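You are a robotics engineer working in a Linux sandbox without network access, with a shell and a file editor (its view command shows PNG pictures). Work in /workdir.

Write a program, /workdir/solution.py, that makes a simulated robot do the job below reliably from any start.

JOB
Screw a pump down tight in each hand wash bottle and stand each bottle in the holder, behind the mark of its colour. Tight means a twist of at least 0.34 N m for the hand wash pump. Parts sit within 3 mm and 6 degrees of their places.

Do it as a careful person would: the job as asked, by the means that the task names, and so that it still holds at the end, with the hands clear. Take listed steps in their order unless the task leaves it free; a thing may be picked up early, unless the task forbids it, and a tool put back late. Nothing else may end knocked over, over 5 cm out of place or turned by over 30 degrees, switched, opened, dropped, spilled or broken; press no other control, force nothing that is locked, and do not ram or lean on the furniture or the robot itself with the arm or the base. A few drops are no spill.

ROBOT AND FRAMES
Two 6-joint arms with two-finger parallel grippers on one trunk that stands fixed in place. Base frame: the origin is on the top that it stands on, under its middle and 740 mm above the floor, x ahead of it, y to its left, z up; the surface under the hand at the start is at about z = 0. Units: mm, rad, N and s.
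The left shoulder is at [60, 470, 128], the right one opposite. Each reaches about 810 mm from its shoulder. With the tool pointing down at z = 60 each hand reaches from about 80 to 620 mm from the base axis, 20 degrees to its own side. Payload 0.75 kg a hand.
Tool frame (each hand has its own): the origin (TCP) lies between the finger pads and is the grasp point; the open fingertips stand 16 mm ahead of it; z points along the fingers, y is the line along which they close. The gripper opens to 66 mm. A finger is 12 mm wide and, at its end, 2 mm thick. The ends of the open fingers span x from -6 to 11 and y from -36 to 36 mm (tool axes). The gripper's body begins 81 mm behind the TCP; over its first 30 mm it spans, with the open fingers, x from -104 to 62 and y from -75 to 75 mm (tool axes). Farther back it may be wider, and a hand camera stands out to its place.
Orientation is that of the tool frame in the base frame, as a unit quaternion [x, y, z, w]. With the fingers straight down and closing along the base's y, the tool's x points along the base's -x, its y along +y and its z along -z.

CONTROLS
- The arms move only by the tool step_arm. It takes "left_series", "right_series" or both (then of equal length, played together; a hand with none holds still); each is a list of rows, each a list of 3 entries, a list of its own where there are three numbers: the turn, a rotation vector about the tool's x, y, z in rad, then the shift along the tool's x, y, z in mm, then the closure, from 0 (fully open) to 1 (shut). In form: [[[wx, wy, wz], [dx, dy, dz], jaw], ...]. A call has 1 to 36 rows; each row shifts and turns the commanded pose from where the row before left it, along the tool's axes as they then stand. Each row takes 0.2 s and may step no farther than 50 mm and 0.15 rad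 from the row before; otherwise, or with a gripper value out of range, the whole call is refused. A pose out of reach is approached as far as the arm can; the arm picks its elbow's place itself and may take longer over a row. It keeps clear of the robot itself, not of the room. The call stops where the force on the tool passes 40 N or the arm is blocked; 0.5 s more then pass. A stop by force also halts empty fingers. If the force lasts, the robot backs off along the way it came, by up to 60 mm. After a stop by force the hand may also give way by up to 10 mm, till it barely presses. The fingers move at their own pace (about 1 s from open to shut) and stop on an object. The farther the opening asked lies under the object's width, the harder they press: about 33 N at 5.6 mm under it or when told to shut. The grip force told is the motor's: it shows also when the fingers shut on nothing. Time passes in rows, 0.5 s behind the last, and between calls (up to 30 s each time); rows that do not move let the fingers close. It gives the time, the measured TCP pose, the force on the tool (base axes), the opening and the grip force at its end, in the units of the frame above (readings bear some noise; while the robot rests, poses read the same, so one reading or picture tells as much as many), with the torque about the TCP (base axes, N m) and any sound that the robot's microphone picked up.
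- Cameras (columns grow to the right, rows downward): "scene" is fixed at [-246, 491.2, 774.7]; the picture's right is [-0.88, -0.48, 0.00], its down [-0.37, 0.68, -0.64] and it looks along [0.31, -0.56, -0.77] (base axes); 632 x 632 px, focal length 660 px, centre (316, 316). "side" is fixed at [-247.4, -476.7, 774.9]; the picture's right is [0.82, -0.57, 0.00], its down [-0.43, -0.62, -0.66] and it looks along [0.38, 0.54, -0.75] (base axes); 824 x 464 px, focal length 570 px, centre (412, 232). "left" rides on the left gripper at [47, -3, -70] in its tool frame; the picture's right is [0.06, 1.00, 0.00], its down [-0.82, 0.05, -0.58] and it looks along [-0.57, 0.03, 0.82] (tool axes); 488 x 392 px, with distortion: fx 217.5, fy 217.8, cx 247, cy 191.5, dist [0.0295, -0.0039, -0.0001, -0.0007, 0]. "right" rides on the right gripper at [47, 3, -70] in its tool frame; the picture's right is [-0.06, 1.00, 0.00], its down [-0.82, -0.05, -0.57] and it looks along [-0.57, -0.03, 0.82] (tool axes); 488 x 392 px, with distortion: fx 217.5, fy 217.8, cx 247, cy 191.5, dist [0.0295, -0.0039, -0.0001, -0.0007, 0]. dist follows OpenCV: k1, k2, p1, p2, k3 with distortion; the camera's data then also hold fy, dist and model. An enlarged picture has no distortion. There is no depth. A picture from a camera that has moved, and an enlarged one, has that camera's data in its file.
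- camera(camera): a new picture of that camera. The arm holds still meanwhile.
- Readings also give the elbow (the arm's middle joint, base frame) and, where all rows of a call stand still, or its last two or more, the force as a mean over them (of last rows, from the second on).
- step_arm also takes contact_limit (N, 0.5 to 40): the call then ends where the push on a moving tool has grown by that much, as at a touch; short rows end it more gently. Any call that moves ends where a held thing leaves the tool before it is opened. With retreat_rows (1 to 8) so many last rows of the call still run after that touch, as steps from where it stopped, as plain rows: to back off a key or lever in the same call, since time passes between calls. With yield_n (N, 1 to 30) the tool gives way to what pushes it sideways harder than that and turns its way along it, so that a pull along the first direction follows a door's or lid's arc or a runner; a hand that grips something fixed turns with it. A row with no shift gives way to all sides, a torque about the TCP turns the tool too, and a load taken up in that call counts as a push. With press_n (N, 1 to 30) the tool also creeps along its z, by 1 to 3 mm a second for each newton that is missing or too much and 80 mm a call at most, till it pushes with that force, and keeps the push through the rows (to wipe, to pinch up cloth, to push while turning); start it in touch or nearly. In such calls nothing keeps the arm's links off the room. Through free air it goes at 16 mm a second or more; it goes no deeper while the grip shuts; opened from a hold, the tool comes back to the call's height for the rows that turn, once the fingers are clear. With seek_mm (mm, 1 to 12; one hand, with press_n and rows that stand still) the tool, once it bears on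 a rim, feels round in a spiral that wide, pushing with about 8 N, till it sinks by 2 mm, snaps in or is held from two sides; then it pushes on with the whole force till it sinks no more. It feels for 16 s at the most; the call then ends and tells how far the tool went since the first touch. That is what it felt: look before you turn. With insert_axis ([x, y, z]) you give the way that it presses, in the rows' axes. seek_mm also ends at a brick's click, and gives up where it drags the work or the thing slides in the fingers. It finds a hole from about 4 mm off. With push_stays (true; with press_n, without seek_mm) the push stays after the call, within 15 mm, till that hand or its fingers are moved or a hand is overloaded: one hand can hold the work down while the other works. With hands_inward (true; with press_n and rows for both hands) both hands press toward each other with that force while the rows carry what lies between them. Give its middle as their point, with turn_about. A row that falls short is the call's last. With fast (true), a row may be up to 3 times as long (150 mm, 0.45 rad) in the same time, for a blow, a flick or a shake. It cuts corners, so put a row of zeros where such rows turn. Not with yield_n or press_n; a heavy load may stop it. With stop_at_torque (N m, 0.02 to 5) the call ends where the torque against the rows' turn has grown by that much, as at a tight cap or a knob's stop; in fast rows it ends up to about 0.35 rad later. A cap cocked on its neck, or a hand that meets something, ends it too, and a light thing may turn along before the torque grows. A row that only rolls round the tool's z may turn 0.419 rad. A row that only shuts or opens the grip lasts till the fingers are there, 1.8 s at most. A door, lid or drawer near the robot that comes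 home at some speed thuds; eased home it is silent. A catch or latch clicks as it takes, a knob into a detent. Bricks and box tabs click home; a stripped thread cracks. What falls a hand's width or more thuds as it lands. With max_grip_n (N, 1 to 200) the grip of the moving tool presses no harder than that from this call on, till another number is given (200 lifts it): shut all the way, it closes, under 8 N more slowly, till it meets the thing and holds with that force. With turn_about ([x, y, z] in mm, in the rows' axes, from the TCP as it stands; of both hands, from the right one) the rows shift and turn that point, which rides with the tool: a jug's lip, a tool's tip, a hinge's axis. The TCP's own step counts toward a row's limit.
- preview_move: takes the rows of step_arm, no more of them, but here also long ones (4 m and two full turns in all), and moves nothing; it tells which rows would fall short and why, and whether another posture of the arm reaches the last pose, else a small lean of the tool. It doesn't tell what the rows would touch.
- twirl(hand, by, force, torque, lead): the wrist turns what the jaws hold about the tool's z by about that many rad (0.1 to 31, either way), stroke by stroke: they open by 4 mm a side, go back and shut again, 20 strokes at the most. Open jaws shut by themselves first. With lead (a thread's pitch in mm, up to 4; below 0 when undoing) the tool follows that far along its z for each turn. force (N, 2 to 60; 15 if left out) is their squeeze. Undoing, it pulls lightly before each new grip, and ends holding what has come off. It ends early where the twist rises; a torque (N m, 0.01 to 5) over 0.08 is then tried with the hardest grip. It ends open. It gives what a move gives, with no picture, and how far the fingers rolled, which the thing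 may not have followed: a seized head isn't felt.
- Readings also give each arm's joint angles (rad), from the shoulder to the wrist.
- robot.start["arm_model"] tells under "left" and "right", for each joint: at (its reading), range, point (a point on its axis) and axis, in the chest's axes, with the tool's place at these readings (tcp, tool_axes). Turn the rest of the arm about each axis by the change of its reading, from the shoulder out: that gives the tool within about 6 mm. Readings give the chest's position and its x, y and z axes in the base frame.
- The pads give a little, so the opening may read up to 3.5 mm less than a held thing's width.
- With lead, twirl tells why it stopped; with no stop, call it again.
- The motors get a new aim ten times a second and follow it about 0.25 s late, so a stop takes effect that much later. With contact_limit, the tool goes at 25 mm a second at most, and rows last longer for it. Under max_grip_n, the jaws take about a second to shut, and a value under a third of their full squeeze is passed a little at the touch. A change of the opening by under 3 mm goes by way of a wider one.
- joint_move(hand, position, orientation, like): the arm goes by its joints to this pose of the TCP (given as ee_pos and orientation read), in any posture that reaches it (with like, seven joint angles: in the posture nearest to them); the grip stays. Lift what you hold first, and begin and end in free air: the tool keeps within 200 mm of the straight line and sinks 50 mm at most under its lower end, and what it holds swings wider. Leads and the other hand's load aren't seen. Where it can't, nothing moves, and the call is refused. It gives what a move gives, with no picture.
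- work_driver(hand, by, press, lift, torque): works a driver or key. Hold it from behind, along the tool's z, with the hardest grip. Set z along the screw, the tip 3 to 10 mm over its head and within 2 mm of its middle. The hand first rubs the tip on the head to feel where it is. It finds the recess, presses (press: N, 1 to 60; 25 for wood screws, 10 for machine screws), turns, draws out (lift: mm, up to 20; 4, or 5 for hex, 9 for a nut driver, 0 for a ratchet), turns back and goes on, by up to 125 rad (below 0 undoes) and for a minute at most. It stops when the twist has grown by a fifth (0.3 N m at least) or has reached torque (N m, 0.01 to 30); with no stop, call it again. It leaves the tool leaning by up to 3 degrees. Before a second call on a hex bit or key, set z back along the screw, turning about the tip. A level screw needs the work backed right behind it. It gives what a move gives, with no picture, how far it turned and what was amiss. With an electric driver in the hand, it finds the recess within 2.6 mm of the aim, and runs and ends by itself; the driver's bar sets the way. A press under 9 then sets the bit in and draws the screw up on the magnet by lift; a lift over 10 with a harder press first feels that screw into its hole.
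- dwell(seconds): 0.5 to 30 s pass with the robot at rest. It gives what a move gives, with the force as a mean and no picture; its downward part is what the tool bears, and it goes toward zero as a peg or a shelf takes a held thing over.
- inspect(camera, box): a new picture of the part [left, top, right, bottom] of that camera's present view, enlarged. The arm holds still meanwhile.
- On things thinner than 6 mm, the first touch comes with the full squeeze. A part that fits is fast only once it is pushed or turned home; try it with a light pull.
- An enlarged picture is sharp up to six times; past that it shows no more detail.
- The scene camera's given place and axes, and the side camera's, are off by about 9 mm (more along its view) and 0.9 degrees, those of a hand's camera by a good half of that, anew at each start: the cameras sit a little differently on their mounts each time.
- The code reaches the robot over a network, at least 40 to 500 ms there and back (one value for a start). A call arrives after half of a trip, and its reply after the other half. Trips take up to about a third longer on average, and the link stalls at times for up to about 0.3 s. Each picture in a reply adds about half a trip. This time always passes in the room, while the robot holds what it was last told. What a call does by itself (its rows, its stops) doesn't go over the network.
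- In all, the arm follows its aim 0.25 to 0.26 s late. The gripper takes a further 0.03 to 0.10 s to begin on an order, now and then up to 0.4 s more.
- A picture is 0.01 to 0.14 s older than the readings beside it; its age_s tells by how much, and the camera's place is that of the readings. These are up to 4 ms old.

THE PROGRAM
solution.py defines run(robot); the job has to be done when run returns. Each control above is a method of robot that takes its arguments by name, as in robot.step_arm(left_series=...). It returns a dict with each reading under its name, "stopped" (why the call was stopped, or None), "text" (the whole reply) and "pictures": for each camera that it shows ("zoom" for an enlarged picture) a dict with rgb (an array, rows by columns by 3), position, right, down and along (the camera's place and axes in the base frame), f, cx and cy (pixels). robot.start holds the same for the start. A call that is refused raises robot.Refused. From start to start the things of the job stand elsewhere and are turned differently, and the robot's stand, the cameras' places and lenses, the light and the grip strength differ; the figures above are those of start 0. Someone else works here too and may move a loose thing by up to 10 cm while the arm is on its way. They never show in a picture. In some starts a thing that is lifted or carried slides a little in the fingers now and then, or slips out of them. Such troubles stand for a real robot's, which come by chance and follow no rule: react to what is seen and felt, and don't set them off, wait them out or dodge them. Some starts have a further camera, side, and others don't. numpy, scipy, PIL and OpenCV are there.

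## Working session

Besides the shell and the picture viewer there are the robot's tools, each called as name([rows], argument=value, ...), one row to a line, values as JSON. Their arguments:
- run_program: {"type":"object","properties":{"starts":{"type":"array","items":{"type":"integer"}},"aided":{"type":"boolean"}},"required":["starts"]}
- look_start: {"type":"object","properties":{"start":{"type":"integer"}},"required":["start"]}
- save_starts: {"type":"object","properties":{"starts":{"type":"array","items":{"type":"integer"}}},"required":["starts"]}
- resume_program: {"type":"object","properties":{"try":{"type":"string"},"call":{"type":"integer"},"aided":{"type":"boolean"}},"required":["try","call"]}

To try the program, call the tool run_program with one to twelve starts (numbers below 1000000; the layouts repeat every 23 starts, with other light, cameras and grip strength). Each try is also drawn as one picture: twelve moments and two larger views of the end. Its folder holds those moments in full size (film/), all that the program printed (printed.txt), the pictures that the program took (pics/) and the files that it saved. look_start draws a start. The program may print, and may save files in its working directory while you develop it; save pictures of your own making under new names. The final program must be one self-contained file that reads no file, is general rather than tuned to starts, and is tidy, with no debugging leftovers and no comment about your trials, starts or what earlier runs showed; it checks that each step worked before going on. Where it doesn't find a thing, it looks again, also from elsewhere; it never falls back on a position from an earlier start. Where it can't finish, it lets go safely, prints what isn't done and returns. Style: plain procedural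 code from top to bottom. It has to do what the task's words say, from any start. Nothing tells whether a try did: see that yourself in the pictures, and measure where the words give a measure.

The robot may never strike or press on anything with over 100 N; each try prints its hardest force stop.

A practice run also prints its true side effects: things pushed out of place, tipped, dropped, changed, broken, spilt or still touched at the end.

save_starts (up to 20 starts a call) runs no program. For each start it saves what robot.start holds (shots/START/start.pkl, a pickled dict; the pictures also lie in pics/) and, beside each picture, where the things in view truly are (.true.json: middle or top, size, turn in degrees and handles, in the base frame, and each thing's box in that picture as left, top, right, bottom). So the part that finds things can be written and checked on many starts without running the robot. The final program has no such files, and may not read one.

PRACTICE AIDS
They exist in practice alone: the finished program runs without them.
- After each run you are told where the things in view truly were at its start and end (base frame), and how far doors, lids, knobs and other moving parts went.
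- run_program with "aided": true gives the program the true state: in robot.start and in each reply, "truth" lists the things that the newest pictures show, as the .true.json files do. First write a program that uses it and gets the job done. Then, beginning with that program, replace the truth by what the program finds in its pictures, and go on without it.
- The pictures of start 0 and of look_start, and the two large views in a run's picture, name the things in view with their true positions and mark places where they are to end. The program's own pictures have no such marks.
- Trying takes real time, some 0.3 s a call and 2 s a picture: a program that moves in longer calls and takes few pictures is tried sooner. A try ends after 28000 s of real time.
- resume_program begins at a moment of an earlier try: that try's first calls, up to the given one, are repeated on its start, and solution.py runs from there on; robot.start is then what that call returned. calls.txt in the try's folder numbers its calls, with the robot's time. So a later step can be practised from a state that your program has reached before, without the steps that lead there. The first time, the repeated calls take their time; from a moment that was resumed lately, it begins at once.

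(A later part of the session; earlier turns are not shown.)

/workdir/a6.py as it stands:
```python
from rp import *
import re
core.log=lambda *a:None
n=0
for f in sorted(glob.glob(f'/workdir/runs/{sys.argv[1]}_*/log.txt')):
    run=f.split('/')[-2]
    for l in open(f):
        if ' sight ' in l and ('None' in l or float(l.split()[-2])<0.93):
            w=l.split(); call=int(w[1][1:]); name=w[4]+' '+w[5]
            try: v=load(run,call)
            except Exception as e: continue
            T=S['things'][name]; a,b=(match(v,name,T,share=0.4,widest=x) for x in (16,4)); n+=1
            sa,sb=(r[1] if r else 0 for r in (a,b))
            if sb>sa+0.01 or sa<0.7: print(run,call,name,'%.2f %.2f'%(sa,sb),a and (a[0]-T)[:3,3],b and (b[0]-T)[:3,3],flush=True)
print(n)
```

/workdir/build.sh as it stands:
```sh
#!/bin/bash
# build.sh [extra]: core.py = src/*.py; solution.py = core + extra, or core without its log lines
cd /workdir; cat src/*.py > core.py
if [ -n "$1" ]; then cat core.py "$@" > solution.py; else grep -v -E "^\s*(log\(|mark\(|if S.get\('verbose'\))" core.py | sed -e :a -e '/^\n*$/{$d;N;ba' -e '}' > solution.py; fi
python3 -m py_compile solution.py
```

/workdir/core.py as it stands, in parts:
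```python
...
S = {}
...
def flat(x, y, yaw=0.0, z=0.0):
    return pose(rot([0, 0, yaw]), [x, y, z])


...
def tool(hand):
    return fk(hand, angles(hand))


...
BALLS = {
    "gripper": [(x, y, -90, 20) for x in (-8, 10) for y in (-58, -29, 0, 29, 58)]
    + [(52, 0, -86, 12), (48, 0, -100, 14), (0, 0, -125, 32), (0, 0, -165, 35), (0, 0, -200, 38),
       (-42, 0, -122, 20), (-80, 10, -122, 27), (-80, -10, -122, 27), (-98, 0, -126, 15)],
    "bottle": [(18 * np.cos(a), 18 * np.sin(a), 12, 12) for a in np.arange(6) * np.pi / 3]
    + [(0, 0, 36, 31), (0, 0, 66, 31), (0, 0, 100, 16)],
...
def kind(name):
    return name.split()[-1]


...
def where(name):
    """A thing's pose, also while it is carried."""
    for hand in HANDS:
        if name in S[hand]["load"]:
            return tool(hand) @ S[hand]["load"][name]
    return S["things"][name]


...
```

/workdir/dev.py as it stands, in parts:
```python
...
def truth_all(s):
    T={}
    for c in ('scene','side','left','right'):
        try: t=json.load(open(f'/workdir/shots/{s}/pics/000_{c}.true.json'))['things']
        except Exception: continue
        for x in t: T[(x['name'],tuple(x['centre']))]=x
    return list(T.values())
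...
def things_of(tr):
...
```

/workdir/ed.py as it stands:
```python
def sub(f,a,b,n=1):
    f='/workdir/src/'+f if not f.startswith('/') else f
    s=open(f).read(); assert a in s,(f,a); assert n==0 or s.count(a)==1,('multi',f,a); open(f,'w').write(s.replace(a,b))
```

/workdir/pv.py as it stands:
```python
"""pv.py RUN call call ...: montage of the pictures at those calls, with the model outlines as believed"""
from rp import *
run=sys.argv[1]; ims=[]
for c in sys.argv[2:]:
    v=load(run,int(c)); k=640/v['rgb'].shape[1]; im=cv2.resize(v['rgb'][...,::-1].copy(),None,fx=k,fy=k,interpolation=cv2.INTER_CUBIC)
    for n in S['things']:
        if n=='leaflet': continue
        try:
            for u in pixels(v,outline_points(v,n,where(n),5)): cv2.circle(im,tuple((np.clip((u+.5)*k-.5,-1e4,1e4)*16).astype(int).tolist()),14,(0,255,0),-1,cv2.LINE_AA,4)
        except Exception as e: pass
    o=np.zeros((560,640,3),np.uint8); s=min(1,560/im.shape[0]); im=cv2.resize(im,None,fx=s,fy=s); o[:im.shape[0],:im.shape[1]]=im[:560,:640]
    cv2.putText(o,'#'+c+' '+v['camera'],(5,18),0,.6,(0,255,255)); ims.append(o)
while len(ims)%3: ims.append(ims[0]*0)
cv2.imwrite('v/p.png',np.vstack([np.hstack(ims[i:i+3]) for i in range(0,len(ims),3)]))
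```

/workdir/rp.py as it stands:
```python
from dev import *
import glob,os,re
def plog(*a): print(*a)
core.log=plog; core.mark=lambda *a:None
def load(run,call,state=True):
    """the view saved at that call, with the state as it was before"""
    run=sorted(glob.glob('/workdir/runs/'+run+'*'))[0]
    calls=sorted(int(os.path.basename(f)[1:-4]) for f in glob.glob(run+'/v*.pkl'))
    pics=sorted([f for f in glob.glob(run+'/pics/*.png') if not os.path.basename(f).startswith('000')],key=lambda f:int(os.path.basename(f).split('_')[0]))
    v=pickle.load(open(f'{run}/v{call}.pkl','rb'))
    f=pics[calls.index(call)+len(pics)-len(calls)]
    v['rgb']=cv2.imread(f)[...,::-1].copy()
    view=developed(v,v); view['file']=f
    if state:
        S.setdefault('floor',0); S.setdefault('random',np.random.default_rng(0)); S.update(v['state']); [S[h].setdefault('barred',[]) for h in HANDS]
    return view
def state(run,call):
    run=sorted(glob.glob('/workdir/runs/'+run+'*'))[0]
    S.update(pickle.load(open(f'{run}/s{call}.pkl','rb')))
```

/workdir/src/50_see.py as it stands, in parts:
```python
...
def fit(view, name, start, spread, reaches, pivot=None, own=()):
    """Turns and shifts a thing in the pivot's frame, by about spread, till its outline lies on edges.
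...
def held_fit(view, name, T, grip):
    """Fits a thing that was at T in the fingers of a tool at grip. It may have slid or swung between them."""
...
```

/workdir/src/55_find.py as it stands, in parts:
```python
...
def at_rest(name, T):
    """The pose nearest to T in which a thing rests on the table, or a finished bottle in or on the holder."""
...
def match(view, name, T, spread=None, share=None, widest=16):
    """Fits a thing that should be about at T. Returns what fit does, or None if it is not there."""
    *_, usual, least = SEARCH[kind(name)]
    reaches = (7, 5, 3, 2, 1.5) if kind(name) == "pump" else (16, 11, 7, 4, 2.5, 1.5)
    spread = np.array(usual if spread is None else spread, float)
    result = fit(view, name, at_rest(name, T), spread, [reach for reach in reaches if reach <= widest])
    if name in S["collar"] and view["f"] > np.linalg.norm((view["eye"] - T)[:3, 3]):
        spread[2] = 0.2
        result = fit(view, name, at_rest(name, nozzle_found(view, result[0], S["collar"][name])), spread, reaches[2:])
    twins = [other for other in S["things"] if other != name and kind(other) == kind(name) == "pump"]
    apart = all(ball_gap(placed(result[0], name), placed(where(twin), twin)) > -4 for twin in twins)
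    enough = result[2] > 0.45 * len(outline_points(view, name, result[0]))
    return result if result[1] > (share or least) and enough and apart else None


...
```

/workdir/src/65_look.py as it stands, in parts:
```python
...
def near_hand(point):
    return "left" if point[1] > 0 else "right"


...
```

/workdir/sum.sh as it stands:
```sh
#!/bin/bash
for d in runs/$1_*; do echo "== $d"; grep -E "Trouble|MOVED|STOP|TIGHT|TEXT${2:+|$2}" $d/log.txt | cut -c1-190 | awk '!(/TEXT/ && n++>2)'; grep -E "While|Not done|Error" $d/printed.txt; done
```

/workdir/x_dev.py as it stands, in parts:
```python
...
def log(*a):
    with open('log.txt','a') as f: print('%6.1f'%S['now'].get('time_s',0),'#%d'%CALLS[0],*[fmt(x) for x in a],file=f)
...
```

run_program(starts=[4618,23018,23001,23002,23003,23004,23005,23006,23007,23008,23020,23021])

```text
start 4618: the program ran to its end; ended at 934 s after 482 calls; force stops 0; side effects: none; picture: runs/040_start4618/film.png
truly, at the start (base frame, mm): bottle holder middle [157.0, 11.0, 14.0], turned -89.0 degrees; hand wash bottle middle [100.0, -147.0, 56.0], turned -121.0 degrees; hand wash bottle middle [189.0, 186.0, 56.0], turned -78.0 degrees; hand wash pump middle [135.0, 322.0, 11.0], turned -137.0 degrees; hand wash pump middle [229.0, -203.0, 11.0], turned -67.0 degrees; hand wash leaflet middle [467.0, -28.0, 133.0], turned -90.0 degrees
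truly, at the end (base frame, mm): bottle holder middle [157.0, 11.0, 14.0], turned -89.0 degrees; hand wash bottle middle [162.0, 61.0, 64.0], turned 121.0 degrees; hand wash bottle middle [162.0, -37.0, 64.0], turned 37.0 degrees; hand wash pump middle [162.0, -51.0, 80.0], turned -89.0 degrees; hand wash pump middle [163.0, 47.0, 80.0], turned -89.0 degrees
Both pumps are tight and both bottles stand in the holder.

start 23018: the program ran to its end; ended at 811 s after 499 calls; force stops 0; side effects: none; picture: runs/040_start23018/film.png
truly, at the start (base frame, mm): bottle holder middle [157.0, 11.0, 14.0], turned -89.0 degrees; hand wash bottle middle [100.0, -147.0, 56.0], turned -121.0 degrees; hand wash bottle middle [189.0, 186.0, 56.0], turned -78.0 degrees; hand wash pump middle [135.0, 322.0, 11.0], turned -137.0 degrees; hand wash pump middle [229.0, -203.0, 11.0], turned -67.0 degrees; hand wash leaflet middle [467.0, -28.0, 133.0], turned -90.0 degrees
truly, at the end (base frame, mm): bottle holder middle [157.0, 11.0, 14.0], turned -89.0 degrees; hand wash bottle middle [160.0, 57.0, 64.0], turned 126.0 degrees; hand wash bottle middle [162.0, -35.0, 64.0], turned 38.0 degrees; hand wash pump middle [162.0, -49.0, 80.0], turned -89.0 degrees; hand wash pump middle [161.0, 43.0, 80.0], turned -89.0 degrees
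Both pumps are tight and both bottles stand in the holder.

start 23001: the program ran to its end; ended at 812 s after 437 calls; force stops 0; side effects: none; picture: runs/040_start23001/film.png
truly, at the start (base frame, mm): bottle holder middle [229.0, 90.0, 14.0], turned 94.0 degrees; hand wash bottle middle [184.0, -84.0, 56.0], turned -143.0 degrees; hand wash bottle middle [28.0, 134.0, 56.0], turned -76.0 degrees; hand wash pump middle [106.0, 286.0, 11.0], turned -76.0 degrees; hand wash pump middle [175.0, -297.0, 11.0], turned -93.0 degrees; hand wash leaflet middle [456.0, 79.0, 133.0], turned -98.0 degrees
truly, at the end (base frame, mm): bottle holder middle [229.0, 90.0, 14.0], turned 94.0 degrees; hand wash bottle middle [226.0, 45.0, 64.0], turned 28.0 degrees; hand wash bottle middle [218.0, 139.0, 64.0], turned 147.0 degrees; hand wash pump middle [217.0, 153.0, 80.0], turned 94.0 degrees; hand wash pump middle [225.0, 58.0, 80.0], turned 93.0 degrees
Both pumps are tight and both bottles stand in the holder.

start 23002: the program ran to its end; ended at 978 s after 502 calls; force stops 0; side effects: none; picture: runs/040_start23002/film.png
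truly, at the start (base frame, mm): bottle holder middle [183.0, 46.0, 14.0], turned -85.0 degrees; hand wash bottle middle [124.0, -102.0, 56.0], turned -83.0 degrees; hand wash bottle middle [3.0, 129.0, 56.0], turned -106.0 degrees; hand wash pump middle [171.0, 280.0, 11.0], turned -124.0 degrees; hand wash pump middle [122.0, -230.0, 11.0], turned -55.0 degrees; hand wash leaflet middle [425.0, -21.0, 133.0], turned -97.0 degrees
truly, at the end (base frame, mm): bottle holder middle [183.0, 46.0, 14.0], turned -85.0 degrees; hand wash bottle middle [185.0, 93.0, 64.0], turned -76.0 degrees; hand wash bottle middle [192.0, 1.0, 64.0], turned -61.0 degrees; hand wash pump middle [194.0, -13.0, 80.0], turned -85.0 degrees; hand wash pump middle [186.0, 80.0, 80.0], turned -85.0 degrees
Both pumps are tight and both bottles stand in the holder.

start 23003: the program ran to its end; ended at 838 s after 479 calls; force stops 0; side effects: none; picture: runs/040_start23003/film.png
truly, at the start (base frame, mm): bottle holder middle [206.0, 40.0, 14.0], turned -84.0 degrees; hand wash bottle middle [193.0, -127.0, 56.0], turned -25.0 degrees; hand wash bottle middle [-3.0, 130.0, 56.0], turned -90.0 degrees; hand wash pump middle [204.0, 215.0, 11.0], turned -80.0 degrees; hand wash pump middle [175.0, -272.0, 11.0], turned -62.0 degrees; hand wash leaflet middle [421.0, -9.0, 133.0], turned -88.0 degrees
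truly, at the end (base frame, mm): bottle holder middle [206.0, 40.0, 14.0], turned -84.0 degrees; hand wash bottle middle [206.0, 86.0, 64.0], turned -119.0 degrees; hand wash bottle middle [216.0, -9.0, 64.0], turned -46.0 degrees; hand wash pump middle [217.0, -23.0, 80.0], turned -85.0 degrees; hand wash pump middle [207.0, 73.0, 80.0], turned -84.0 degrees
Both pumps are tight and both bottles stand in the holder.

start 23004: the program ran to its end; ended at 769 s after 488 calls; force stops 1, the hardest at 46 N; side effects: none; picture: runs/040_start23004/film.png
truly, at the start (base frame, mm): bottle holder middle [145.0, 80.0, 14.0], turned -81.0 degrees; hand wash bottle middle [143.0, -130.0, 56.0], turned 62.0 degrees; hand wash bottle middle [178.0, 231.0, 56.0], turned -79.0 degrees; hand wash pump middle [28.0, 319.0, 11.0], turned -116.0 degrees; hand wash pump middle [219.0, -245.0, 11.0], turned -78.0 degrees; hand wash leaflet middle [455.0, 113.0, 133.0], turned -82.0 degrees
truly, at the end (base frame, mm): bottle holder middle [145.0, 80.0, 14.0], turned -81.0 degrees; hand wash bottle middle [144.0, 125.0, 64.0], turned 61.0 degrees; hand wash bottle middle [160.0, 31.0, 64.0], turned 27.0 degrees; hand wash pump middle [162.0, 18.0, 80.0], turned -81.0 degrees; hand wash pump middle [146.0, 112.0, 80.0], turned -81.0 degrees; hand wash leaflet middle [455.0, 113.0, 133.0], turned -82.0 degrees
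Both pumps are tight and both bottles stand in the holder.

start 23005: the program ran to its end; ended at 878 s after 465 calls; force stops 0; side effects: none; picture: runs/040_start23005/film.png
truly, at the start (base frame, mm): bottle holder middle [180.0, -56.0, 14.0], turned 141.0 degrees; hand wash bottle middle [21.0, -135.0, 56.0], turned -62.0 degrees; hand wash bottle middle [25.0, 102.0, 56.0], turned -101.0 degrees; hand wash pump middle [105.0, 202.0, 11.0], turned -86.0 degrees; hand wash pump middle [125.0, -280.0, 11.0], turned -104.0 degrees; hand wash leaflet middle [445.0, -15.0, 133.0], turned -97.0 degrees
truly, at the end (base frame, mm): bottle holder middle [180.0, -56.0, 14.0], turned 141.0 degrees; hand wash bottle middle [211.0, -90.0, 64.0], turned 144.0 degrees; hand wash bottle middle [138.0, -30.0, 64.0], turned 153.0 degrees; hand wash pump middle [128.0, -21.0, 80.0], turned 140.0 degrees; hand wash pump middle [201.0, -81.0, 80.0], turned 140.0 degrees
Both pumps are tight and both bottles stand in the holder.

start 23006: the program ran to its end; ended at 833 s after 464 calls; force stops 0; side effects: none; picture: runs/040_start23006/film.png
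truly, at the start (base frame, mm): bottle holder middle [163.0, -66.0, 14.0], turned -101.0 degrees; hand wash bottle middle [20.0, -141.0, 56.0], turned -68.0 degrees; hand wash bottle middle [188.0, 123.0, 56.0], turned -122.0 degrees; hand wash pump middle [46.0, 133.0, 11.0], turned -140.0 degrees; hand wash pump middle [129.0, -347.0, 11.0], turned -106.0 degrees; hand wash leaflet middle [422.0, 36.0, 133.0], turned -82.0 degrees
truly, at the end (base frame, mm): bottle holder middle [163.0, -66.0, 14.0], turned -101.0 degrees; hand wash bottle middle [177.0, -22.0, 64.0], turned -103.0 degrees; hand wash bottle middle [159.0, -112.0, 64.0], turned -109.0 degrees; hand wash pump middle [157.0, -125.0, 80.0], turned -102.0 degrees; hand wash pump middle [174.0, -36.0, 80.0], turned -101.0 degrees
Both pumps are tight and both bottles stand in the holder.

start 23007: the program ran to its end; ended at 842 s after 447 calls; force stops 0; side effects: none; picture: runs/040_start23007/film.png
truly, at the start (base frame, mm): bottle holder middle [220.0, 145.0, 14.0], turned -88.0 degrees; hand wash bottle middle [68.0, 93.0, 56.0], turned 51.0 degrees; hand wash bottle middle [65.0, 215.0, 56.0], turned 43.0 degrees; hand wash pump middle [206.0, 359.0, 11.0], turned -137.0 degrees; hand wash pump middle [193.0, -104.0, 11.0], turned -107.0 degrees; hand wash leaflet middle [450.0, 32.0, 133.0], turned -99.0 degrees
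truly, at the end (base frame, mm): bottle holder middle [220.0, 145.0, 14.0], turned -88.0 degrees; hand wash bottle middle [227.0, 193.0, 64.0], turned -36.0 degrees; hand wash bottle middle [230.0, 96.0, 64.0], turned 85.0 degrees; hand wash pump middle [231.0, 83.0, 80.0], turned -88.0 degrees; hand wash pump middle [227.0, 180.0, 80.0], turned -88.0 degrees
Both pumps are tight and both bottles stand in the holder.

start 23008: the program ran to its end; ended at 885 s after 504 calls; force stops 0; side effects: none; picture: runs/040_start23008/film.png
truly, at the start (base frame, mm): bottle holder middle [184.0, -58.0, 14.0], turned -87.0 degrees; hand wash bottle middle [65.0, -139.0, 56.0], turned -70.0 degrees; hand wash bottle middle [105.0, 128.0, 56.0], turned -34.0 degrees; hand wash pump middle [166.0, 248.0, 11.0], turned -105.0 degrees; hand wash pump middle [126.0, -275.0, 11.0], turned -90.0 degrees; hand wash leaflet middle [386.0, -48.0, 133.0], turned -100.0 degrees
truly, at the end (base frame, mm): bottle holder middle [184.0, -58.0, 14.0], turned -87.0 degrees; hand wash bottle middle [186.0, -12.0, 64.0], turned -78.0 degrees; hand wash bottle middle [191.0, -104.0, 64.0], turned -9.0 degrees; hand wash pump middle [192.0, -117.0, 80.0], turned -87.0 degrees; hand wash pump middle [187.0, -25.0, 80.0], turned -87.0 degrees
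Both pumps are tight and both bottles stand in the holder.

start 23020: the program ran to its end; ended at 778 s after 477 calls; force stops 0; side effects: none; picture: runs/040_start23020/film.png
truly, at the start (base frame, mm): bottle holder middle [217.0, 68.0, 14.0], turned -68.0 degrees; hand wash bottle middle [88.0, -99.0, 56.0], turned -125.0 degrees; hand wash bottle middle [5.0, 150.0, 56.0], turned -74.0 degrees; hand wash pump middle [183.0, 340.0, 11.0], turned -125.0 degrees; hand wash pump middle [269.0, -245.0, 11.0], turned -99.0 degrees; hand wash leaflet middle [446.0, 87.0, 133.0], turned -84.0 degrees
truly, at the end (base frame, mm): bottle holder middle [217.0, 68.0, 14.0], turned -68.0 degrees; hand wash bottle middle [203.0, 116.0, 64.0], turned -114.0 degrees; hand wash bottle middle [240.0, 28.0, 64.0], turned -14.0 degrees; hand wash pump middle [245.0, 15.0, 80.0], turned -68.0 degrees; hand wash pump middle [208.0, 103.0, 80.0], turned -68.0 degrees
Both pumps are tight and both bottles stand in the holder.

start 23021: the program ran to its end; ended at 863 s after 526 calls; force stops 0; side effects: none; picture: runs/040_start23021/film.png
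truly, at the start (base frame, mm): bottle holder middle [210.0, 17.0, 14.0], turned -83.0 degrees; hand wash bottle middle [0.0, -160.0, 56.0], turned -166.0 degrees; hand wash bottle middle [18.0, 130.0, 56.0], turned -125.0 degrees; hand wash pump middle [170.0, 252.0, 11.0], turned -83.0 degrees; hand wash pump middle [216.0, -162.0, 11.0], turned -98.0 degrees; hand wash leaflet middle [421.0, -45.0, 133.0], turned -90.0 degrees
truly, at the end (base frame, mm): bottle holder middle [210.0, 17.0, 14.0], turned -83.0 degrees; hand wash bottle middle [208.0, 65.0, 64.0], turned 178.0 degrees; hand wash bottle middle [222.0, -29.0, 64.0], turned -84.0 degrees; hand wash pump middle [224.0, -42.0, 80.0], turned -82.0 degrees; hand wash pump middle [210.0, 52.0, 80.0], turned -83.0 degrees
Trouble: the left arm was stopped on its way: stopped in row 10 (left hand): the held thing left the tool; the commanded pose is now the measured one
Both pumps are tight and both bottles stand in the holder.
```

```bash
cd /workdir; ./sum.sh 040 | grep -v TIGHT | cut -c1-230; echo; grep -v -E "refind|cal (left|right)" runs/040_start23004/log.txt | grep -B14 -A12 "STOP" | cut -c1-200
```

```text
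== runs/040_start23001
 433.6 #216 MOVED purple bottle [ 28.61 134.56   0.25]
== runs/040_start23002
== runs/040_start23003
== runs/040_start23004
 432.5 #251    STOP stopped in row 1 (left hand): the force on the tool passed its limit at 46 N (the readings are from after the stop); the commanded pose is now the measured one
 432.5 #251    TEXT ['stopped in row 1 (left hand): the force on the tool passed its limit at 46 N (the readings are from after the stop); the commanded pose is now the measured one']
== runs/040_start23005
== runs/040_start23006
== runs/040_start23007
== runs/040_start23008
== runs/040_start23018
== runs/040_start23020
== runs/040_start23021
 490.9 #280    STOP stopped in row 10 (left hand): the held thing left the tool; the commanded pose is now the measured one
 490.9 #280    TEXT ['stopped in row 10 (left hand): the held thing left the tool; the commanded pose is now the measured one']
 493.8 #280 Trouble: the left arm was stopped on its way: stopped in row 10 (left hand): the held thing left the tool; the commanded pose is now the measured one @ work>fit_pump>shift>carry>
== runs/040_start4618

 363.3 #207 roll 0.14 0.14 0.38 [-0.46  0.72 -0.07] F [-0.1  0.7  0.9] M [0.05 0.1  0.39] w 30.30 21.10 | F [-1.1 -0.9  2.1] M [ 0.19  0.01 -0.33]
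 364.5 #208 roll 0.21 0.21 0.56 [-0.46  1.24 -0.08] F [-0.8 -1.5  0.3] M [0.05 0.03 0.56] w 30.30 20.70 | F [ 0.4 -1.4  1.8] M [ 0.1   0.02 -0.51]
 368.4 #212 sight right blue bottle ([ 135.97 -130.78    0.02] [-1.18  1.35  0.02] 0.94 150)
 368.4 #212 collar [ 136.49 -130.79  108.58] [0.   0.01 1.  ] 1.00 76
 368.4 #212 TIGHT blue bottle 0.56 0.43 108.58
 382.2 #218 MARK fitted blue bottle cpu 23 {'leaflet': [456.0, 103.1, 1.5], 'holder': [143.5, 77.5, 0.2], 'blue bottle': [136.5, -130.8, 0.0], 'purple bottle': [178.0, 227.8, -0.0], 'second pump': [3.
 382.2 #218 SHIFT second pump left [ -5.  255.   15.8] 18.00 True [ -0.78   1.43   0.78  -4.87  -7.62 -72.  ]
 397.7 #228 sight left second pump ([  3.03 347.1   16.13] [-0.17  0.72  0.34] 0.68 130)
 403.9 #234 sight left second pump ([  1.45 347.6   15.19] [-1.58  0.49 -0.94] 0.67 138)
 410.4 #239 at grip [ 0.01 -0.    0.01 -1.5  -0.65  0.27]
 412.2 #241 gripped [ 0.01 -0.    0.01 -1.4  -0.48  0.12] F [-0.71 -0.35  0.12] M [ 0.03 -0.01  0.  ] w 3.60 21.10
 414.4 #243 in hand second pump [  0.03 -23.47   3.96  -0.2    0.4   -0.81] [  0.21 343.39  65.65] 0.78 45 F [-0.3  1.2 -2.5] M [-0.08 -0.01  0.02] w 3.60 21.10
 425.3 #246 in hand second pump [-0.32 -5.79  1.65  9.92 -0.36 -3.09] [  0.36 254.73  48.73] 0.85 60 F [ 1.   2.6 -0.4] M [ 0.01  0.03 -0.04] w 3.60 20.50
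 432.5 #250 down [ 0.   -0.04 -0.67] F [-2.  -0.5  6.7] M [-0.02  0.16  0.  ] w 3.80 20.70
 432.5 #251    STOP stopped in row 1 (left hand): the force on the tool passed its limit at 46 N (the readings are from after the stop); the commanded pose is now the measured one
 432.5 #251    TEXT ['stopped in row 1 (left hand): the force on the tool passed its limit at 46 N (the readings are from after the stop); the commanded pose is now the measured one']
 438.1 #255 sight left second pump None
 438.1 #256 STATION purple bottle second pump left [250. 240.   0.] 1.79
 444.4 #258 SHIFT purple bottle left [250. 240.   0.] 18.00 True [  0.    -3.14  -0.     0.     0.   115.  ]
 449.9 #263 sight left purple bottle ([178.25 227.56   0.57] [ 0.27 -0.28  0.57] 0.97 113)
 453.1 #265 sight left purple bottle ([177.99 228.32   0.25] [-0.27  0.76 -0.32] 0.95 112)
 459.4 #270 at grip [ 0.   -0.    0.   -0.06 -0.22 -0.66]
 461.4 #272 gripped [ 0.   -0.01  0.01 -0.27  0.31 -0.64] F [ 0.95 -1.19  1.49] M [-0.03  0.01  0.  ] w 24.00 21.00
 463.3 #274 in hand purple bottle [ 0.02 -0.33 -0.45  0.42  0.21 -0.51] [178.97 229.63  17.69] 0.90 83 F [ 0.2  0.3 -4.7] M [-0.05 -0.03  0.02] w 24.00 21.50
 465.9 #276 in hand purple bottle [ 0.05  0.07 -0.12 -0.09  0.07  0.07] [248.64 239.24  17.65] 0.92 83 F [-3.3  1.7 -2.2] M [-0.01 -0.04  0.02] w 24.00 21.40
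 469.8 #278 down [-0.52 -2.18  0.5 ] F [-1.7 -0.8  7.5] M [0.12 0.03 0.04] w 24.00 20.80
 474.4 #282 sight left purple bottle ([248.82 238.89   0.43] [-0.66  1.07  0.43] 0.96 116)
```

```bash
cd /workdir && OPENBLAS_NUM_THREADS=1 timeout 550 python3 a6.py 040 2>&1 | cut -c1-150 | tail -32; grep -h TIGHT runs/040_*/log.txt | cut -c1-120
```

```text
040_start23003 138 blue bottle 0.69 0.71 [-0.37 -0.46  1.45] [-0.37 -0.45  1.43]
040_start23003 305 purple bottle 0.69 0.66 [-0.25  0.44  0.81] [-0.21  0.38  0.66]
040_start23004 228 second pump 0.68 0.66 [-0.17  0.72  0.34] [-0.6   0.36 -0.05]
040_start23004 234 second pump 0.67 0.65 [-1.58  0.49 -0.94] [-1.63  0.5  -0.98]
040_start23004 255 second pump 0.00 0.00 None None
040_start23005 279 purple bottle 0.78 0.80 [ 2.27 -0.48  0.49] [ 2.18 -0.42  0.62]
040_start23006 90 second pump 0.84 0.87 [-4.19 -1.18 -0.44] [-3.9  -1.44 -0.19]
040_start23018 251 first pump 0.00 0.00 None None
143
 404.9 #206 TIGHT blue bottle 0.51 0.40 106.45
 665.9 #354 TIGHT purple bottle 0.52 0.40 108.19
 481.8 #235 TIGHT blue bottle 0.54 0.42 108.33
 829.0 #419 TIGHT purple bottle 0.56 0.40 107.20
 442.2 #235 TIGHT blue bottle 0.52 0.40 107.93
 721.2 #405 TIGHT purple bottle 0.51 0.40 107.23
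 368.4 #212 TIGHT blue bottle 0.56 0.43 108.58
 649.6 #401 TIGHT purple bottle 0.55 0.40 107.89
 473.6 #235 TIGHT blue bottle 0.62 0.41 107.12
 739.7 #383 TIGHT purple bottle 0.51 0.40 106.41
 463.7 #240 TIGHT blue bottle 0.62 0.41 108.48
 714.8 #390 TIGHT purple bottle 0.55 0.40 107.22
 435.5 #209 TIGHT blue bottle 0.54 0.41 107.81
 708.7 #367 TIGHT purple bottle 0.51 0.41 106.95
 467.1 #247 TIGHT blue bottle 0.56 0.41 108.94
 757.2 #420 TIGHT purple bottle 0.54 0.40 106.57
 377.9 #217 TIGHT blue bottle 0.63 0.41 107.83
 647.4 #392 TIGHT purple bottle 0.58 0.40 108.24
 389.1 #217 TIGHT blue bottle 0.57 0.42 107.65
 668.4 #397 TIGHT purple bottle 0.52 0.40 107.10
 406.7 #227 TIGHT blue bottle 0.61 0.41 107.28
 740.5 #444 TIGHT purple bottle 0.50 0.40 106.99
 435.7 #205 TIGHT blue bottle 0.57 0.40 107.91
 767.0 #391 TIGHT purple bottle 0.60 0.40 108.27
```

```bash
cd /workdir && grep -E "purple bottle" runs/040_start23001/log.txt | head -12 | sed -E "s/'(leaflet|holder|blue bottle|first pump|second pump)': \[[^]]*\],? ?//g" | cut -c1-170; OPENBLAS_NUM_THREADS=1 python3 pv.py 040_start23004 228 234 243 246 255 256; grep -n "^def carry" -B1 -A32 src/80_work.py; grep -n "^def in_hand" -A16 src/80_work.py
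```

```text
 174.3 #71    refind right purple bottle ([ 2.7  -5.59 -0.07] 0.81 138)
 174.3 #73 MARK surveyed cpu 14 {'purple bottle': [29.1, 119.6, -0.1], }
 192.3 #79    refind scene purple bottle ([-1.25 10.72  0.11] 0.56 148)
 228.8 #103    refind scene purple bottle None
 249.0 #117 MARK steadied blue bottle cpu 18 {'purple bottle': [29.1, 119.6, -0.1], }
 254.2 #119    refind scene purple bottle ([-1.19 10.68  0.09] 0.57 148)
 422.6 #211 MARK fitted blue bottle cpu 24 {'purple bottle': [29.1, 119.6, -0.1], }
 422.6 #211 STATION purple bottle second pump left [ 40. 165.   0.] 2.32
 422.6 #211 SHIFT purple bottle left [ 40. 165.   0.] 18.00 True [  0.    -3.14  -0.     0.     0.   114.95]
 433.6 #216    refind left purple bottle ([-0.52 14.96  0.3 ] 0.84 145)
 433.6 #216 MOVED purple bottle [ 28.61 134.56   0.25]
 436.9 #220 sight left purple bottle ([ 28.45 134.21   0.65] [-0.16 -0.36  0.4 ] 0.96 114)
106-
107:def carry(hand, name, goal, height):
108-    """Lifts a held thing and takes it, level, to above a pose."""
109-    start = at_rest(name, where(name))
110-    start[2, 3] = at_rest(name, flat(*TABLE[0]) @ start)[2, 3]
111-    bring(hand, name, moved(start, height * UP))
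112-    grip = in_hand(hand, name)
113-    if np.linalg.norm((where(name) - moved(start, height * UP))[:3, 3]) > 3:
114-        bring(hand, name, moved(start, height * UP))
115-    run_legs(hand, level_route(hand, grip, start, goal, height), 16)
116-    in_hand(hand, name)
117-
118-
119-def set_down(hand, name, goal, within=2.0):
120-    """Lowers a held thing to a pose in which it rests, and lets go."""
121-    bring(hand, name, moved(goal, 3 * UP), within=within)
122-    S[hand]["laden"] = False
123-    bring(hand, name, moved(goal, -1.0 * UP), 2)
124-    log("down", (where(name) - goal)[:3, 3], *ft(hand))
125-    release(hand)
126-    sight(hand, name)
127-
128-
129-def lower_into_pocket(hand, bottle):
130-    """Stands a bottle that hangs over the holder in its pocket."""
131-    for attempt in range(7):
132-        if not recheck(picture(hand), ["holder"]):
133-            watch()
134-        in_hand(hand, bottle)
135-        goal = pocket(bottle)
136-        if np.linalg.norm((goal - where(bottle))[:2, 3]) > 12:
137-            raise Trouble("the holder has moved")
138-        aim = moved(goal, 1.8 * (attempt > 1) * heading(2.4 * attempt))
139-        bring(hand, bottle, moved(aim, (HOLDER_TOP + 4 - POCKET_FLOOR) * UP), 3, within=0.8)
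74:def in_hand(hand, name):
75-    """Checks that a thing is still held, and measures how it lies. Returns the grip in its frame."""
76-    if not holding(hand):
77-        raise Trouble(f"the {name} has slipped out of the hand")
78-    T = where(name)
79-    view = picture(hand, corners(name, T, 12))
80-    found = held_fit(view, name, T, tool(hand))
81-    log("in hand", name, untwist(inv(tool(hand)) @ found[0] @ inv(T) @ tool(hand)) * [57, 57, 57, 1, 1, 1], found[0][:3, 3], found[1], found[2], *ft(hand))
82-    if found[1] < 0.55:
83-        raise Trouble(f"the {name} does not lie in the hand as it should")
84-    S[hand]["load"][name] = inv(tool(hand)) @ found[0]
85-    return inv(S[hand]["load"][name])
86-
87-
88-def bring(hand, name, T, speed=5, within=None):
89-    """Takes a held thing along a straight line to a pose."""
90-    if slide(hand, T @ inv(S[hand]["load"][name]), speed, within):
```

View /workdir/v/p.png

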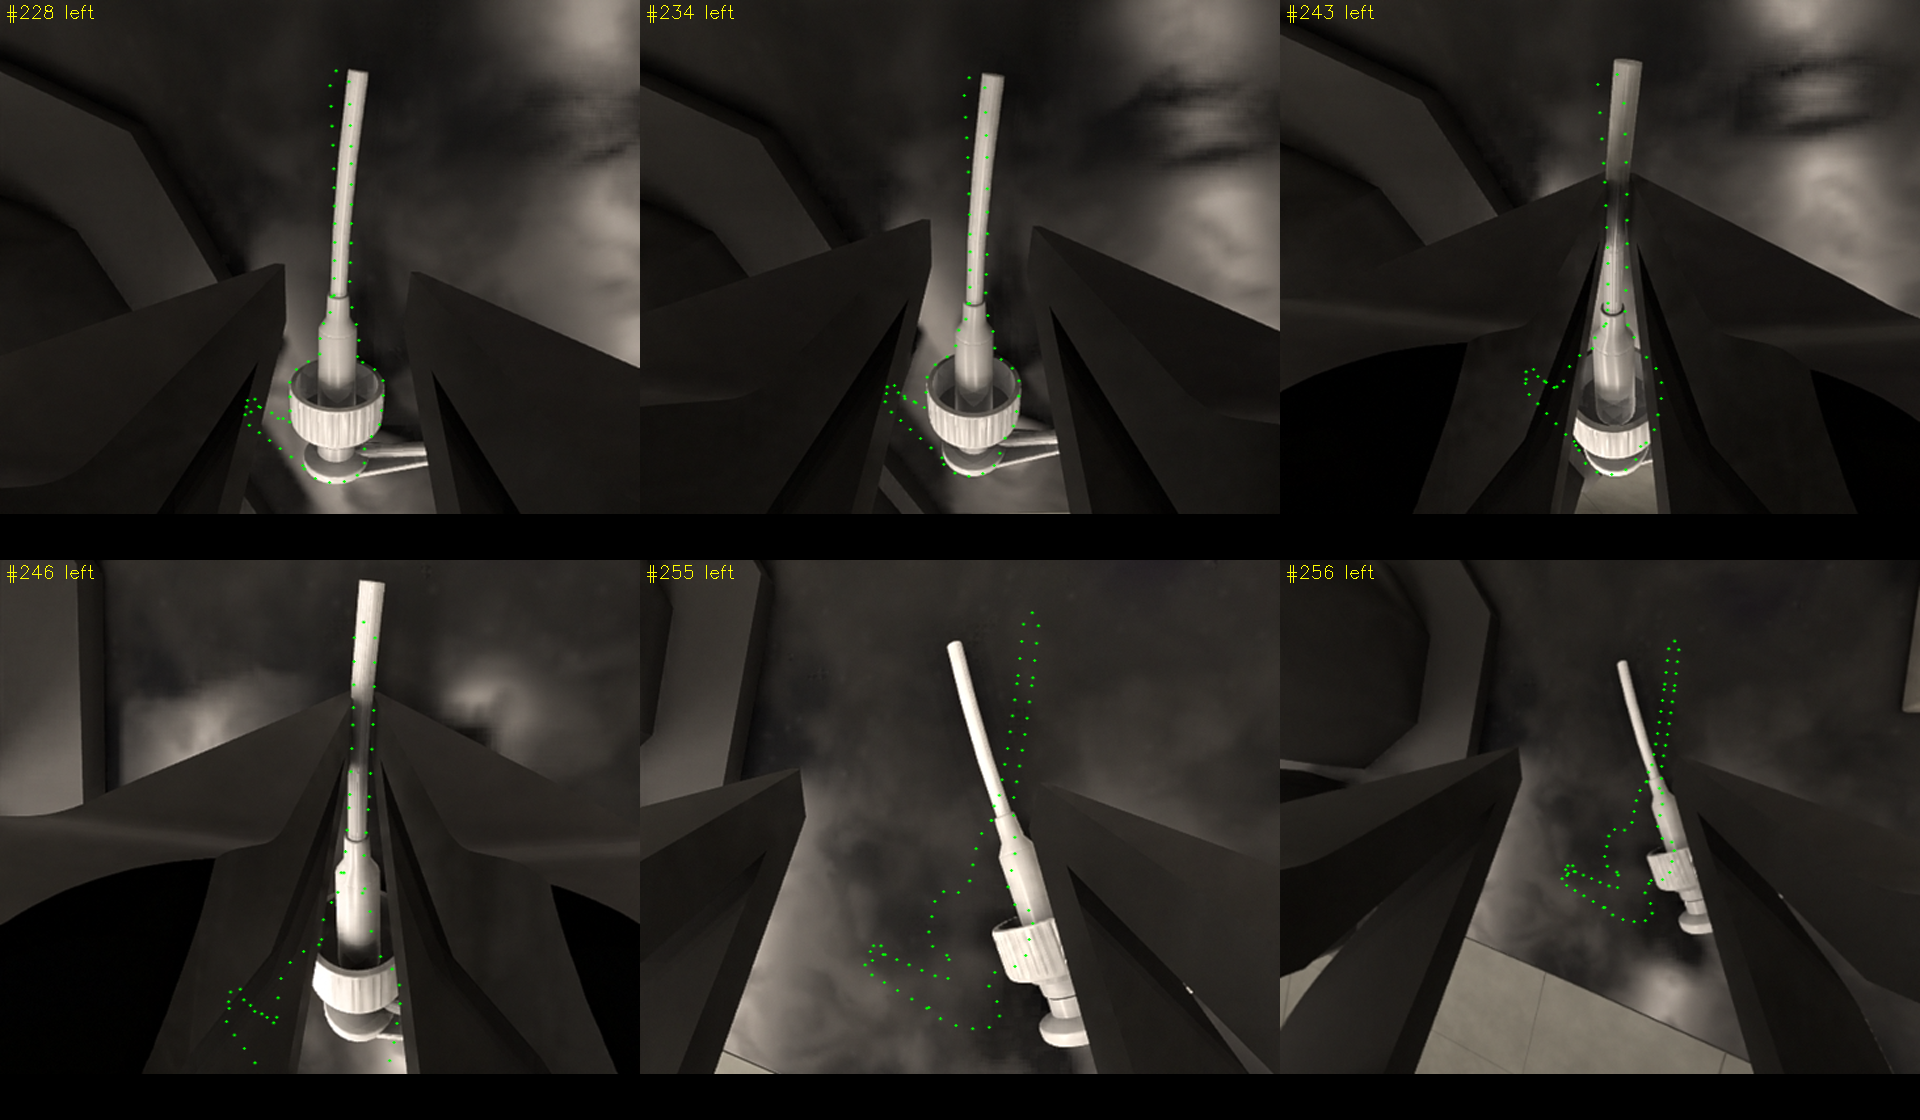

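```bash
cd /workdir && cat > a7.py <<'E'
from dev import *
import glob,re,ast,os
for f in sorted(sum([glob.glob(f'/workdir/runs/{r}_*/log.txt') for r in sys.argv[1:]],[])):
    s=int(f.split('start')[1].split('/')[0]); W=things_of(truth_all(s%23))
    l=[l for l in open(f) if 'MARK surveyed' in l][0]; call=int(l.split()[1][1:])
    th=pickle.load(open(os.path.dirname(f)+f'/s{call}.pkl','rb'))['things']
    out=[]
    off=(th['holder']-W['holder'])[:2,3]
    for n,T in th.items():
        if kind(n) in BALLS:
            m=min((m for m in W if kind(m)==kind(n)),key=lambda m:np.linalg.norm((W[m]-T)[:2,3]))
            e=np.linalg.norm((W[m]-T)[:2,3]+off)
            out.append('%s %.0f%s'%(n[:6],e,' SIDE' if 'pump' in n and W[m][:3,0]@T[:3,0]<0 else ''))
    print(f.split('/')[-2],' | '.join(sorted(out)))
E
OPENBLAS_NUM_THREADS=1 python3 a7.py 028 031 040; grep -n "^def confirm" -A14 src/65_look.py; grep -n "^def held_fit" -A14 src/50_see.py
```

```text
028_start1 blue b 2 | first  1 | purple 6 | second 2
028_start15 blue b 7 | first  1 | purple 3 | second 2
028_start16 blue b 2 | first  4 | purple 5 | second 3
028_start17 blue b 3 | first  3 | purple 2 | second 1
028_start18 blue b 2 | first  2 | purple 1 | second 2
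028_start21 blue b 3 | first  3 | purple 5 | second 1
028_start3 blue b 1 | first  2 | purple 8 | second 2
028_start6 blue b 1 | first  2 | purple 1 | second 1
028_start8 blue b 3 | first  2 | purple 3 | second 2
031_start101 blue b 1 | first  2 | purple 1 | second 2
031_start102 blue b 0 | first  3 | purple 7 | second 3
031_start103 blue b 4 | first  3 | purple 2 | second 2
031_start104 blue b 2 | first  2 | purple 6 | second 4
031_start105 blue b 3 | first  3 | purple 1 | second 11
031_start106 blue b 5 | first  5 | purple 9 | second 6
031_start107 blue b 5 | first  1 | purple 1 | second 4
031_start108 blue b 4 | first  3 | purple 2 | second 3
031_start109 blue b 1 | first  4 | purple 2 | second 1
031_start110 blue b 2 | first  2 | purple 1 | second 2
031_start111 blue b 0 | first  2 | purple 0 | second 2
031_start24 blue b 3 | first  2 | purple 21 | second 2
040_start23001 blue b 6 | first  4 | purple 18 | second 2
040_start23002 blue b 2 | first  5 | purple 3 | second 3
040_start23003 blue b 3 | first  2 | purple 13 | second 2
040_start23004 blue b 6 | first  8 | purple 2 | second 3 SIDE
040_start23005 blue b 6 | first  0 | purple 3 | second 3
040_start23006 blue b 5 | first  0 | purple 1 | second 1
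040_start23007 blue b 1 | first  4 | purple 1 | second 4
040_start23008 blue b 2 | first  1 | purple 2 | second 2
040_start23018 blue b 2 | first  1 | purple 1 | second 3
040_start23020 blue b 4 | first  1 | purple 3 | second 4
040_start23021 blue b 3 | first  3 | purple 11 | second 2
040_start4618 blue b 4 | first  4 | purple 0 | second 2
124:def confirm(names):
125-    """Makes sure of the places of things."""
126-    sweep(names)
127-    sure = set()
128-    for hand in HANDS:
129-        wanted = [name for name in names if name not in sure or near_hand(S["things"][name][:3, 3]) == hand]
130-        sure |= recheck(picture(hand), wanted, PLAIN)
131-    for name in names:
132-        if name not in sure:
133-            examine(name)
134-
135-
136-def take_stock():
137-    """Makes sure which bottles have a pump in them, and so how many pumps lie about."""
138-    for bottle in BOTTLES:
262:def held_fit(view, name, T, grip):
263-    """Fits a thing that was at T in the fingers of a tool at grip. It may have slid or swung between them."""
264-    model = "pump from above" if kind(name) == "pump" and T[2, 2] > 0.9 else name
265-    hinge = pose(grip[:3, :3], T[:3, 3]) if model != name else grip
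266-    spread, fits = np.array([0.04, 0.1, 0.08, 2.5, 1, 3.5]), []
267-    swings = [(side * swing, 0, 5) for swing in (0.08, 0.16, 0.3, 0.5, 0.7) for side in (-1, 1)]
268-    for swing, drop, widest in [(0, 0, 2), (0, 0, 5), (0, 0, 12), (0, 8, 5), (0, 16, 5), *swings]:
269-        start = moved(hinge @ twist([0, swing, 0, 0, 0, 0]) @ inv(hinge) @ T, -drop * UP)
270-        reaches = [reach for reach in REACHES if reach <= widest]
271-        fits.append(fit(view, model, start, spread * max(widest / 6, 1), reaches, grip, [name]))
272-    return max(fits, key=lambda found: (found[1] - 0.4) * found[2] * (1.15 if found is fits[0] else 1))
273-
274-
```

```bash
cd /workdir && cat > t.py <<'E'
from ed import sub
sub('65_look.py','''    """Makes sure of the places of things."""
''','''    """Makes sure of the places of things. A bottle or a pump has to be seen by the hand on its side."""
''')
sub('65_look.py','''        wanted = [name for name in names if name not in sure or near_hand(S["things"][name][:3, 3]) == hand]
''','''        wanted = [name for name in names if near_hand(S["things"][name][:3, 3]) == hand
                  or kind(name) not in BALLS and name not in sure]
''')
sub('55_find.py','''    if name in S["collar"] and view["f"] >''','''    if kind(name) == "pump" and result[1] < 0.9:
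        rolled_over = fit(view, name, at_rest(name, result[0] @ flat(0, 0, np.pi)), spread, reaches[1:])
        result = rolled_over if rolled_over[1] > result[1] + 0.08 else result
    if name in S["collar"] and view["f"] >''')
sub('50_see.py','''        fits.append(fit(view, model, start, spread * max(widest / 6, 1), reaches, grip, [name]))
''','''        found = fit(view, model, start, spread * max(widest / 6, 1), reaches, grip, [name])
        if not fits or kind(model) != "pump" or found[0][2, 3] < T[2, 3] + 5:
            fits.append(found)
''')
sub('50_see.py','''    """Fits a thing that was at T in the fingers of a tool at grip. It may have slid or swung between them."""
''','''    """Fits a thing that was at T in the fingers of a tool at grip.

    It may have slid or swung between them, but a lying pump cannot have risen.
    """
''')
E
python3 t.py && ./build.sh x_dev.py && cat > a8.py <<'E'
from rp import *
core.log=lambda *a:None
n=0
for f in sorted(glob.glob(f'/workdir/runs/{sys.argv[1]}_*/log.txt')):
    run=f.split('/')[-2]
    for l in open(f):
        w=l.split()
        if ' sight ' in l and w[5]=='pump':
            call=int(w[1][1:]); name=w[4]+' '+w[5]
            v=load(run,call); T=S['things'][name]; a=match(v,name,T,share=0.4); n+=1
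            b=match(v,name,at_rest(name,T@flat(0,0,np.pi)),share=0.4)
            same=a and b and a[0][:3,0]@b[0][:3,0]>0
            if not a or not same or a[0][:3,0]@T[:3,0]<0: print(run,call,name,w[-2],a and '%.2f flipped=%d'%(a[1],a[0][:3,0]@T[:3,0]<0),b and '%.2f'%b[1],same,flush=True)
print(n)
for call in (243,246):
    v=load('040_start23004',call); T=where('second pump'); r=held_fit(v,'second pump',T,tool('left')); print(call,T[:3,3],r[0][:3,3],r[1:3])
    if call==243:
        T=at_rest('second pump',T@flat(0,0,np.pi)); T[2,3]=where('second pump')[2,3];  r=held_fit(v,'second pump',T,tool('left')); print(' right side',T[:3,3],r[0][:3,3],r[1:3])
E
OPENBLAS_NUM_THREADS=1 python3 a8.py 040 2>&1 | tail -30
```

```text
040_start23004 228 second pump 0.68 0.89 flipped=1 0.89 True
040_start23004 234 second pump 0.67 0.86 flipped=1 0.86 True
040_start23004 255 second pump pump None None None
040_start23018 251 first pump pump None None None
90
243 [ -0.38 347.06  35.66] [ -1.34 345.32  35.89] (np.float64(0.7293145782212054), 45)
 right side [ -0.38 347.06  35.66] [  1.26 345.83  31.34] (np.float64(0.8991272581294947), 40)
246 [ -7.08 255.05  34.42] [ -5.88 256.5   34.21] (np.float64(0.8164312550701318), 56)
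```

```bash
cd /workdir && ls && cat build.sh && wc -l src/*.py && ls runs 2>/dev/null | tail -5
```

```text
C008.pkl
C015.pkl
__pycache__
a.py
a2.py
a3.py
a4.py
a5.py
a6.py
a7.py
a8.py
all.pkl
b.py
bg
build.sh
core.py
dev.py
ed.py
em.py
final_1.py
guard.pkl
held.py
held0.pkl
held1.pkl
lay.py
lib.py
lib0.py
mont.py
old
p.out
p1.out
p2.out
par.sh
pics
pnp.py
pnp1.pkl
pnp10.pkl
pnp17.pkl
pnp8.pkl
pv.py
q.py
rp.py
runs
shots
show.sh
solution.py
src
st.py
start0
sum.sh
t.py
t2.py
t3.py
t4.py
t5.py
v
vis.py
x1.py
x_dev.py
x_drop.py
x_tests.py
#!/bin/bash
# build.sh [extra]: core.py = src/*.py; solution.py = core + extra, or core without its log lines
cd /workdir; cat src/*.py > core.py
if [ -n "$1" ]; then cat core.py "$@" > solution.py; else grep -v -E "^\s*(log\(|mark\(|if S.get\('verbose'\))" core.py | sed -e :a -e '/^\n*$/{$d;N;ba' -e '}' > solution.py; fi
python3 -m py_compile solution.py
   91 src/10_head.py
   90 src/20_kin.py
  119 src/30_move.py
  204 src/40_room.py
  279 src/50_see.py
  152 src/55_find.py
   49 src/60_cal.py
  232 src/65_look.py
  233 src/70_plan.py
  400 src/80_work.py
  103 src/90_main.py
 1952 total
040_start23008
040_start23018
040_start23020
040_start23021
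040_start4618
```

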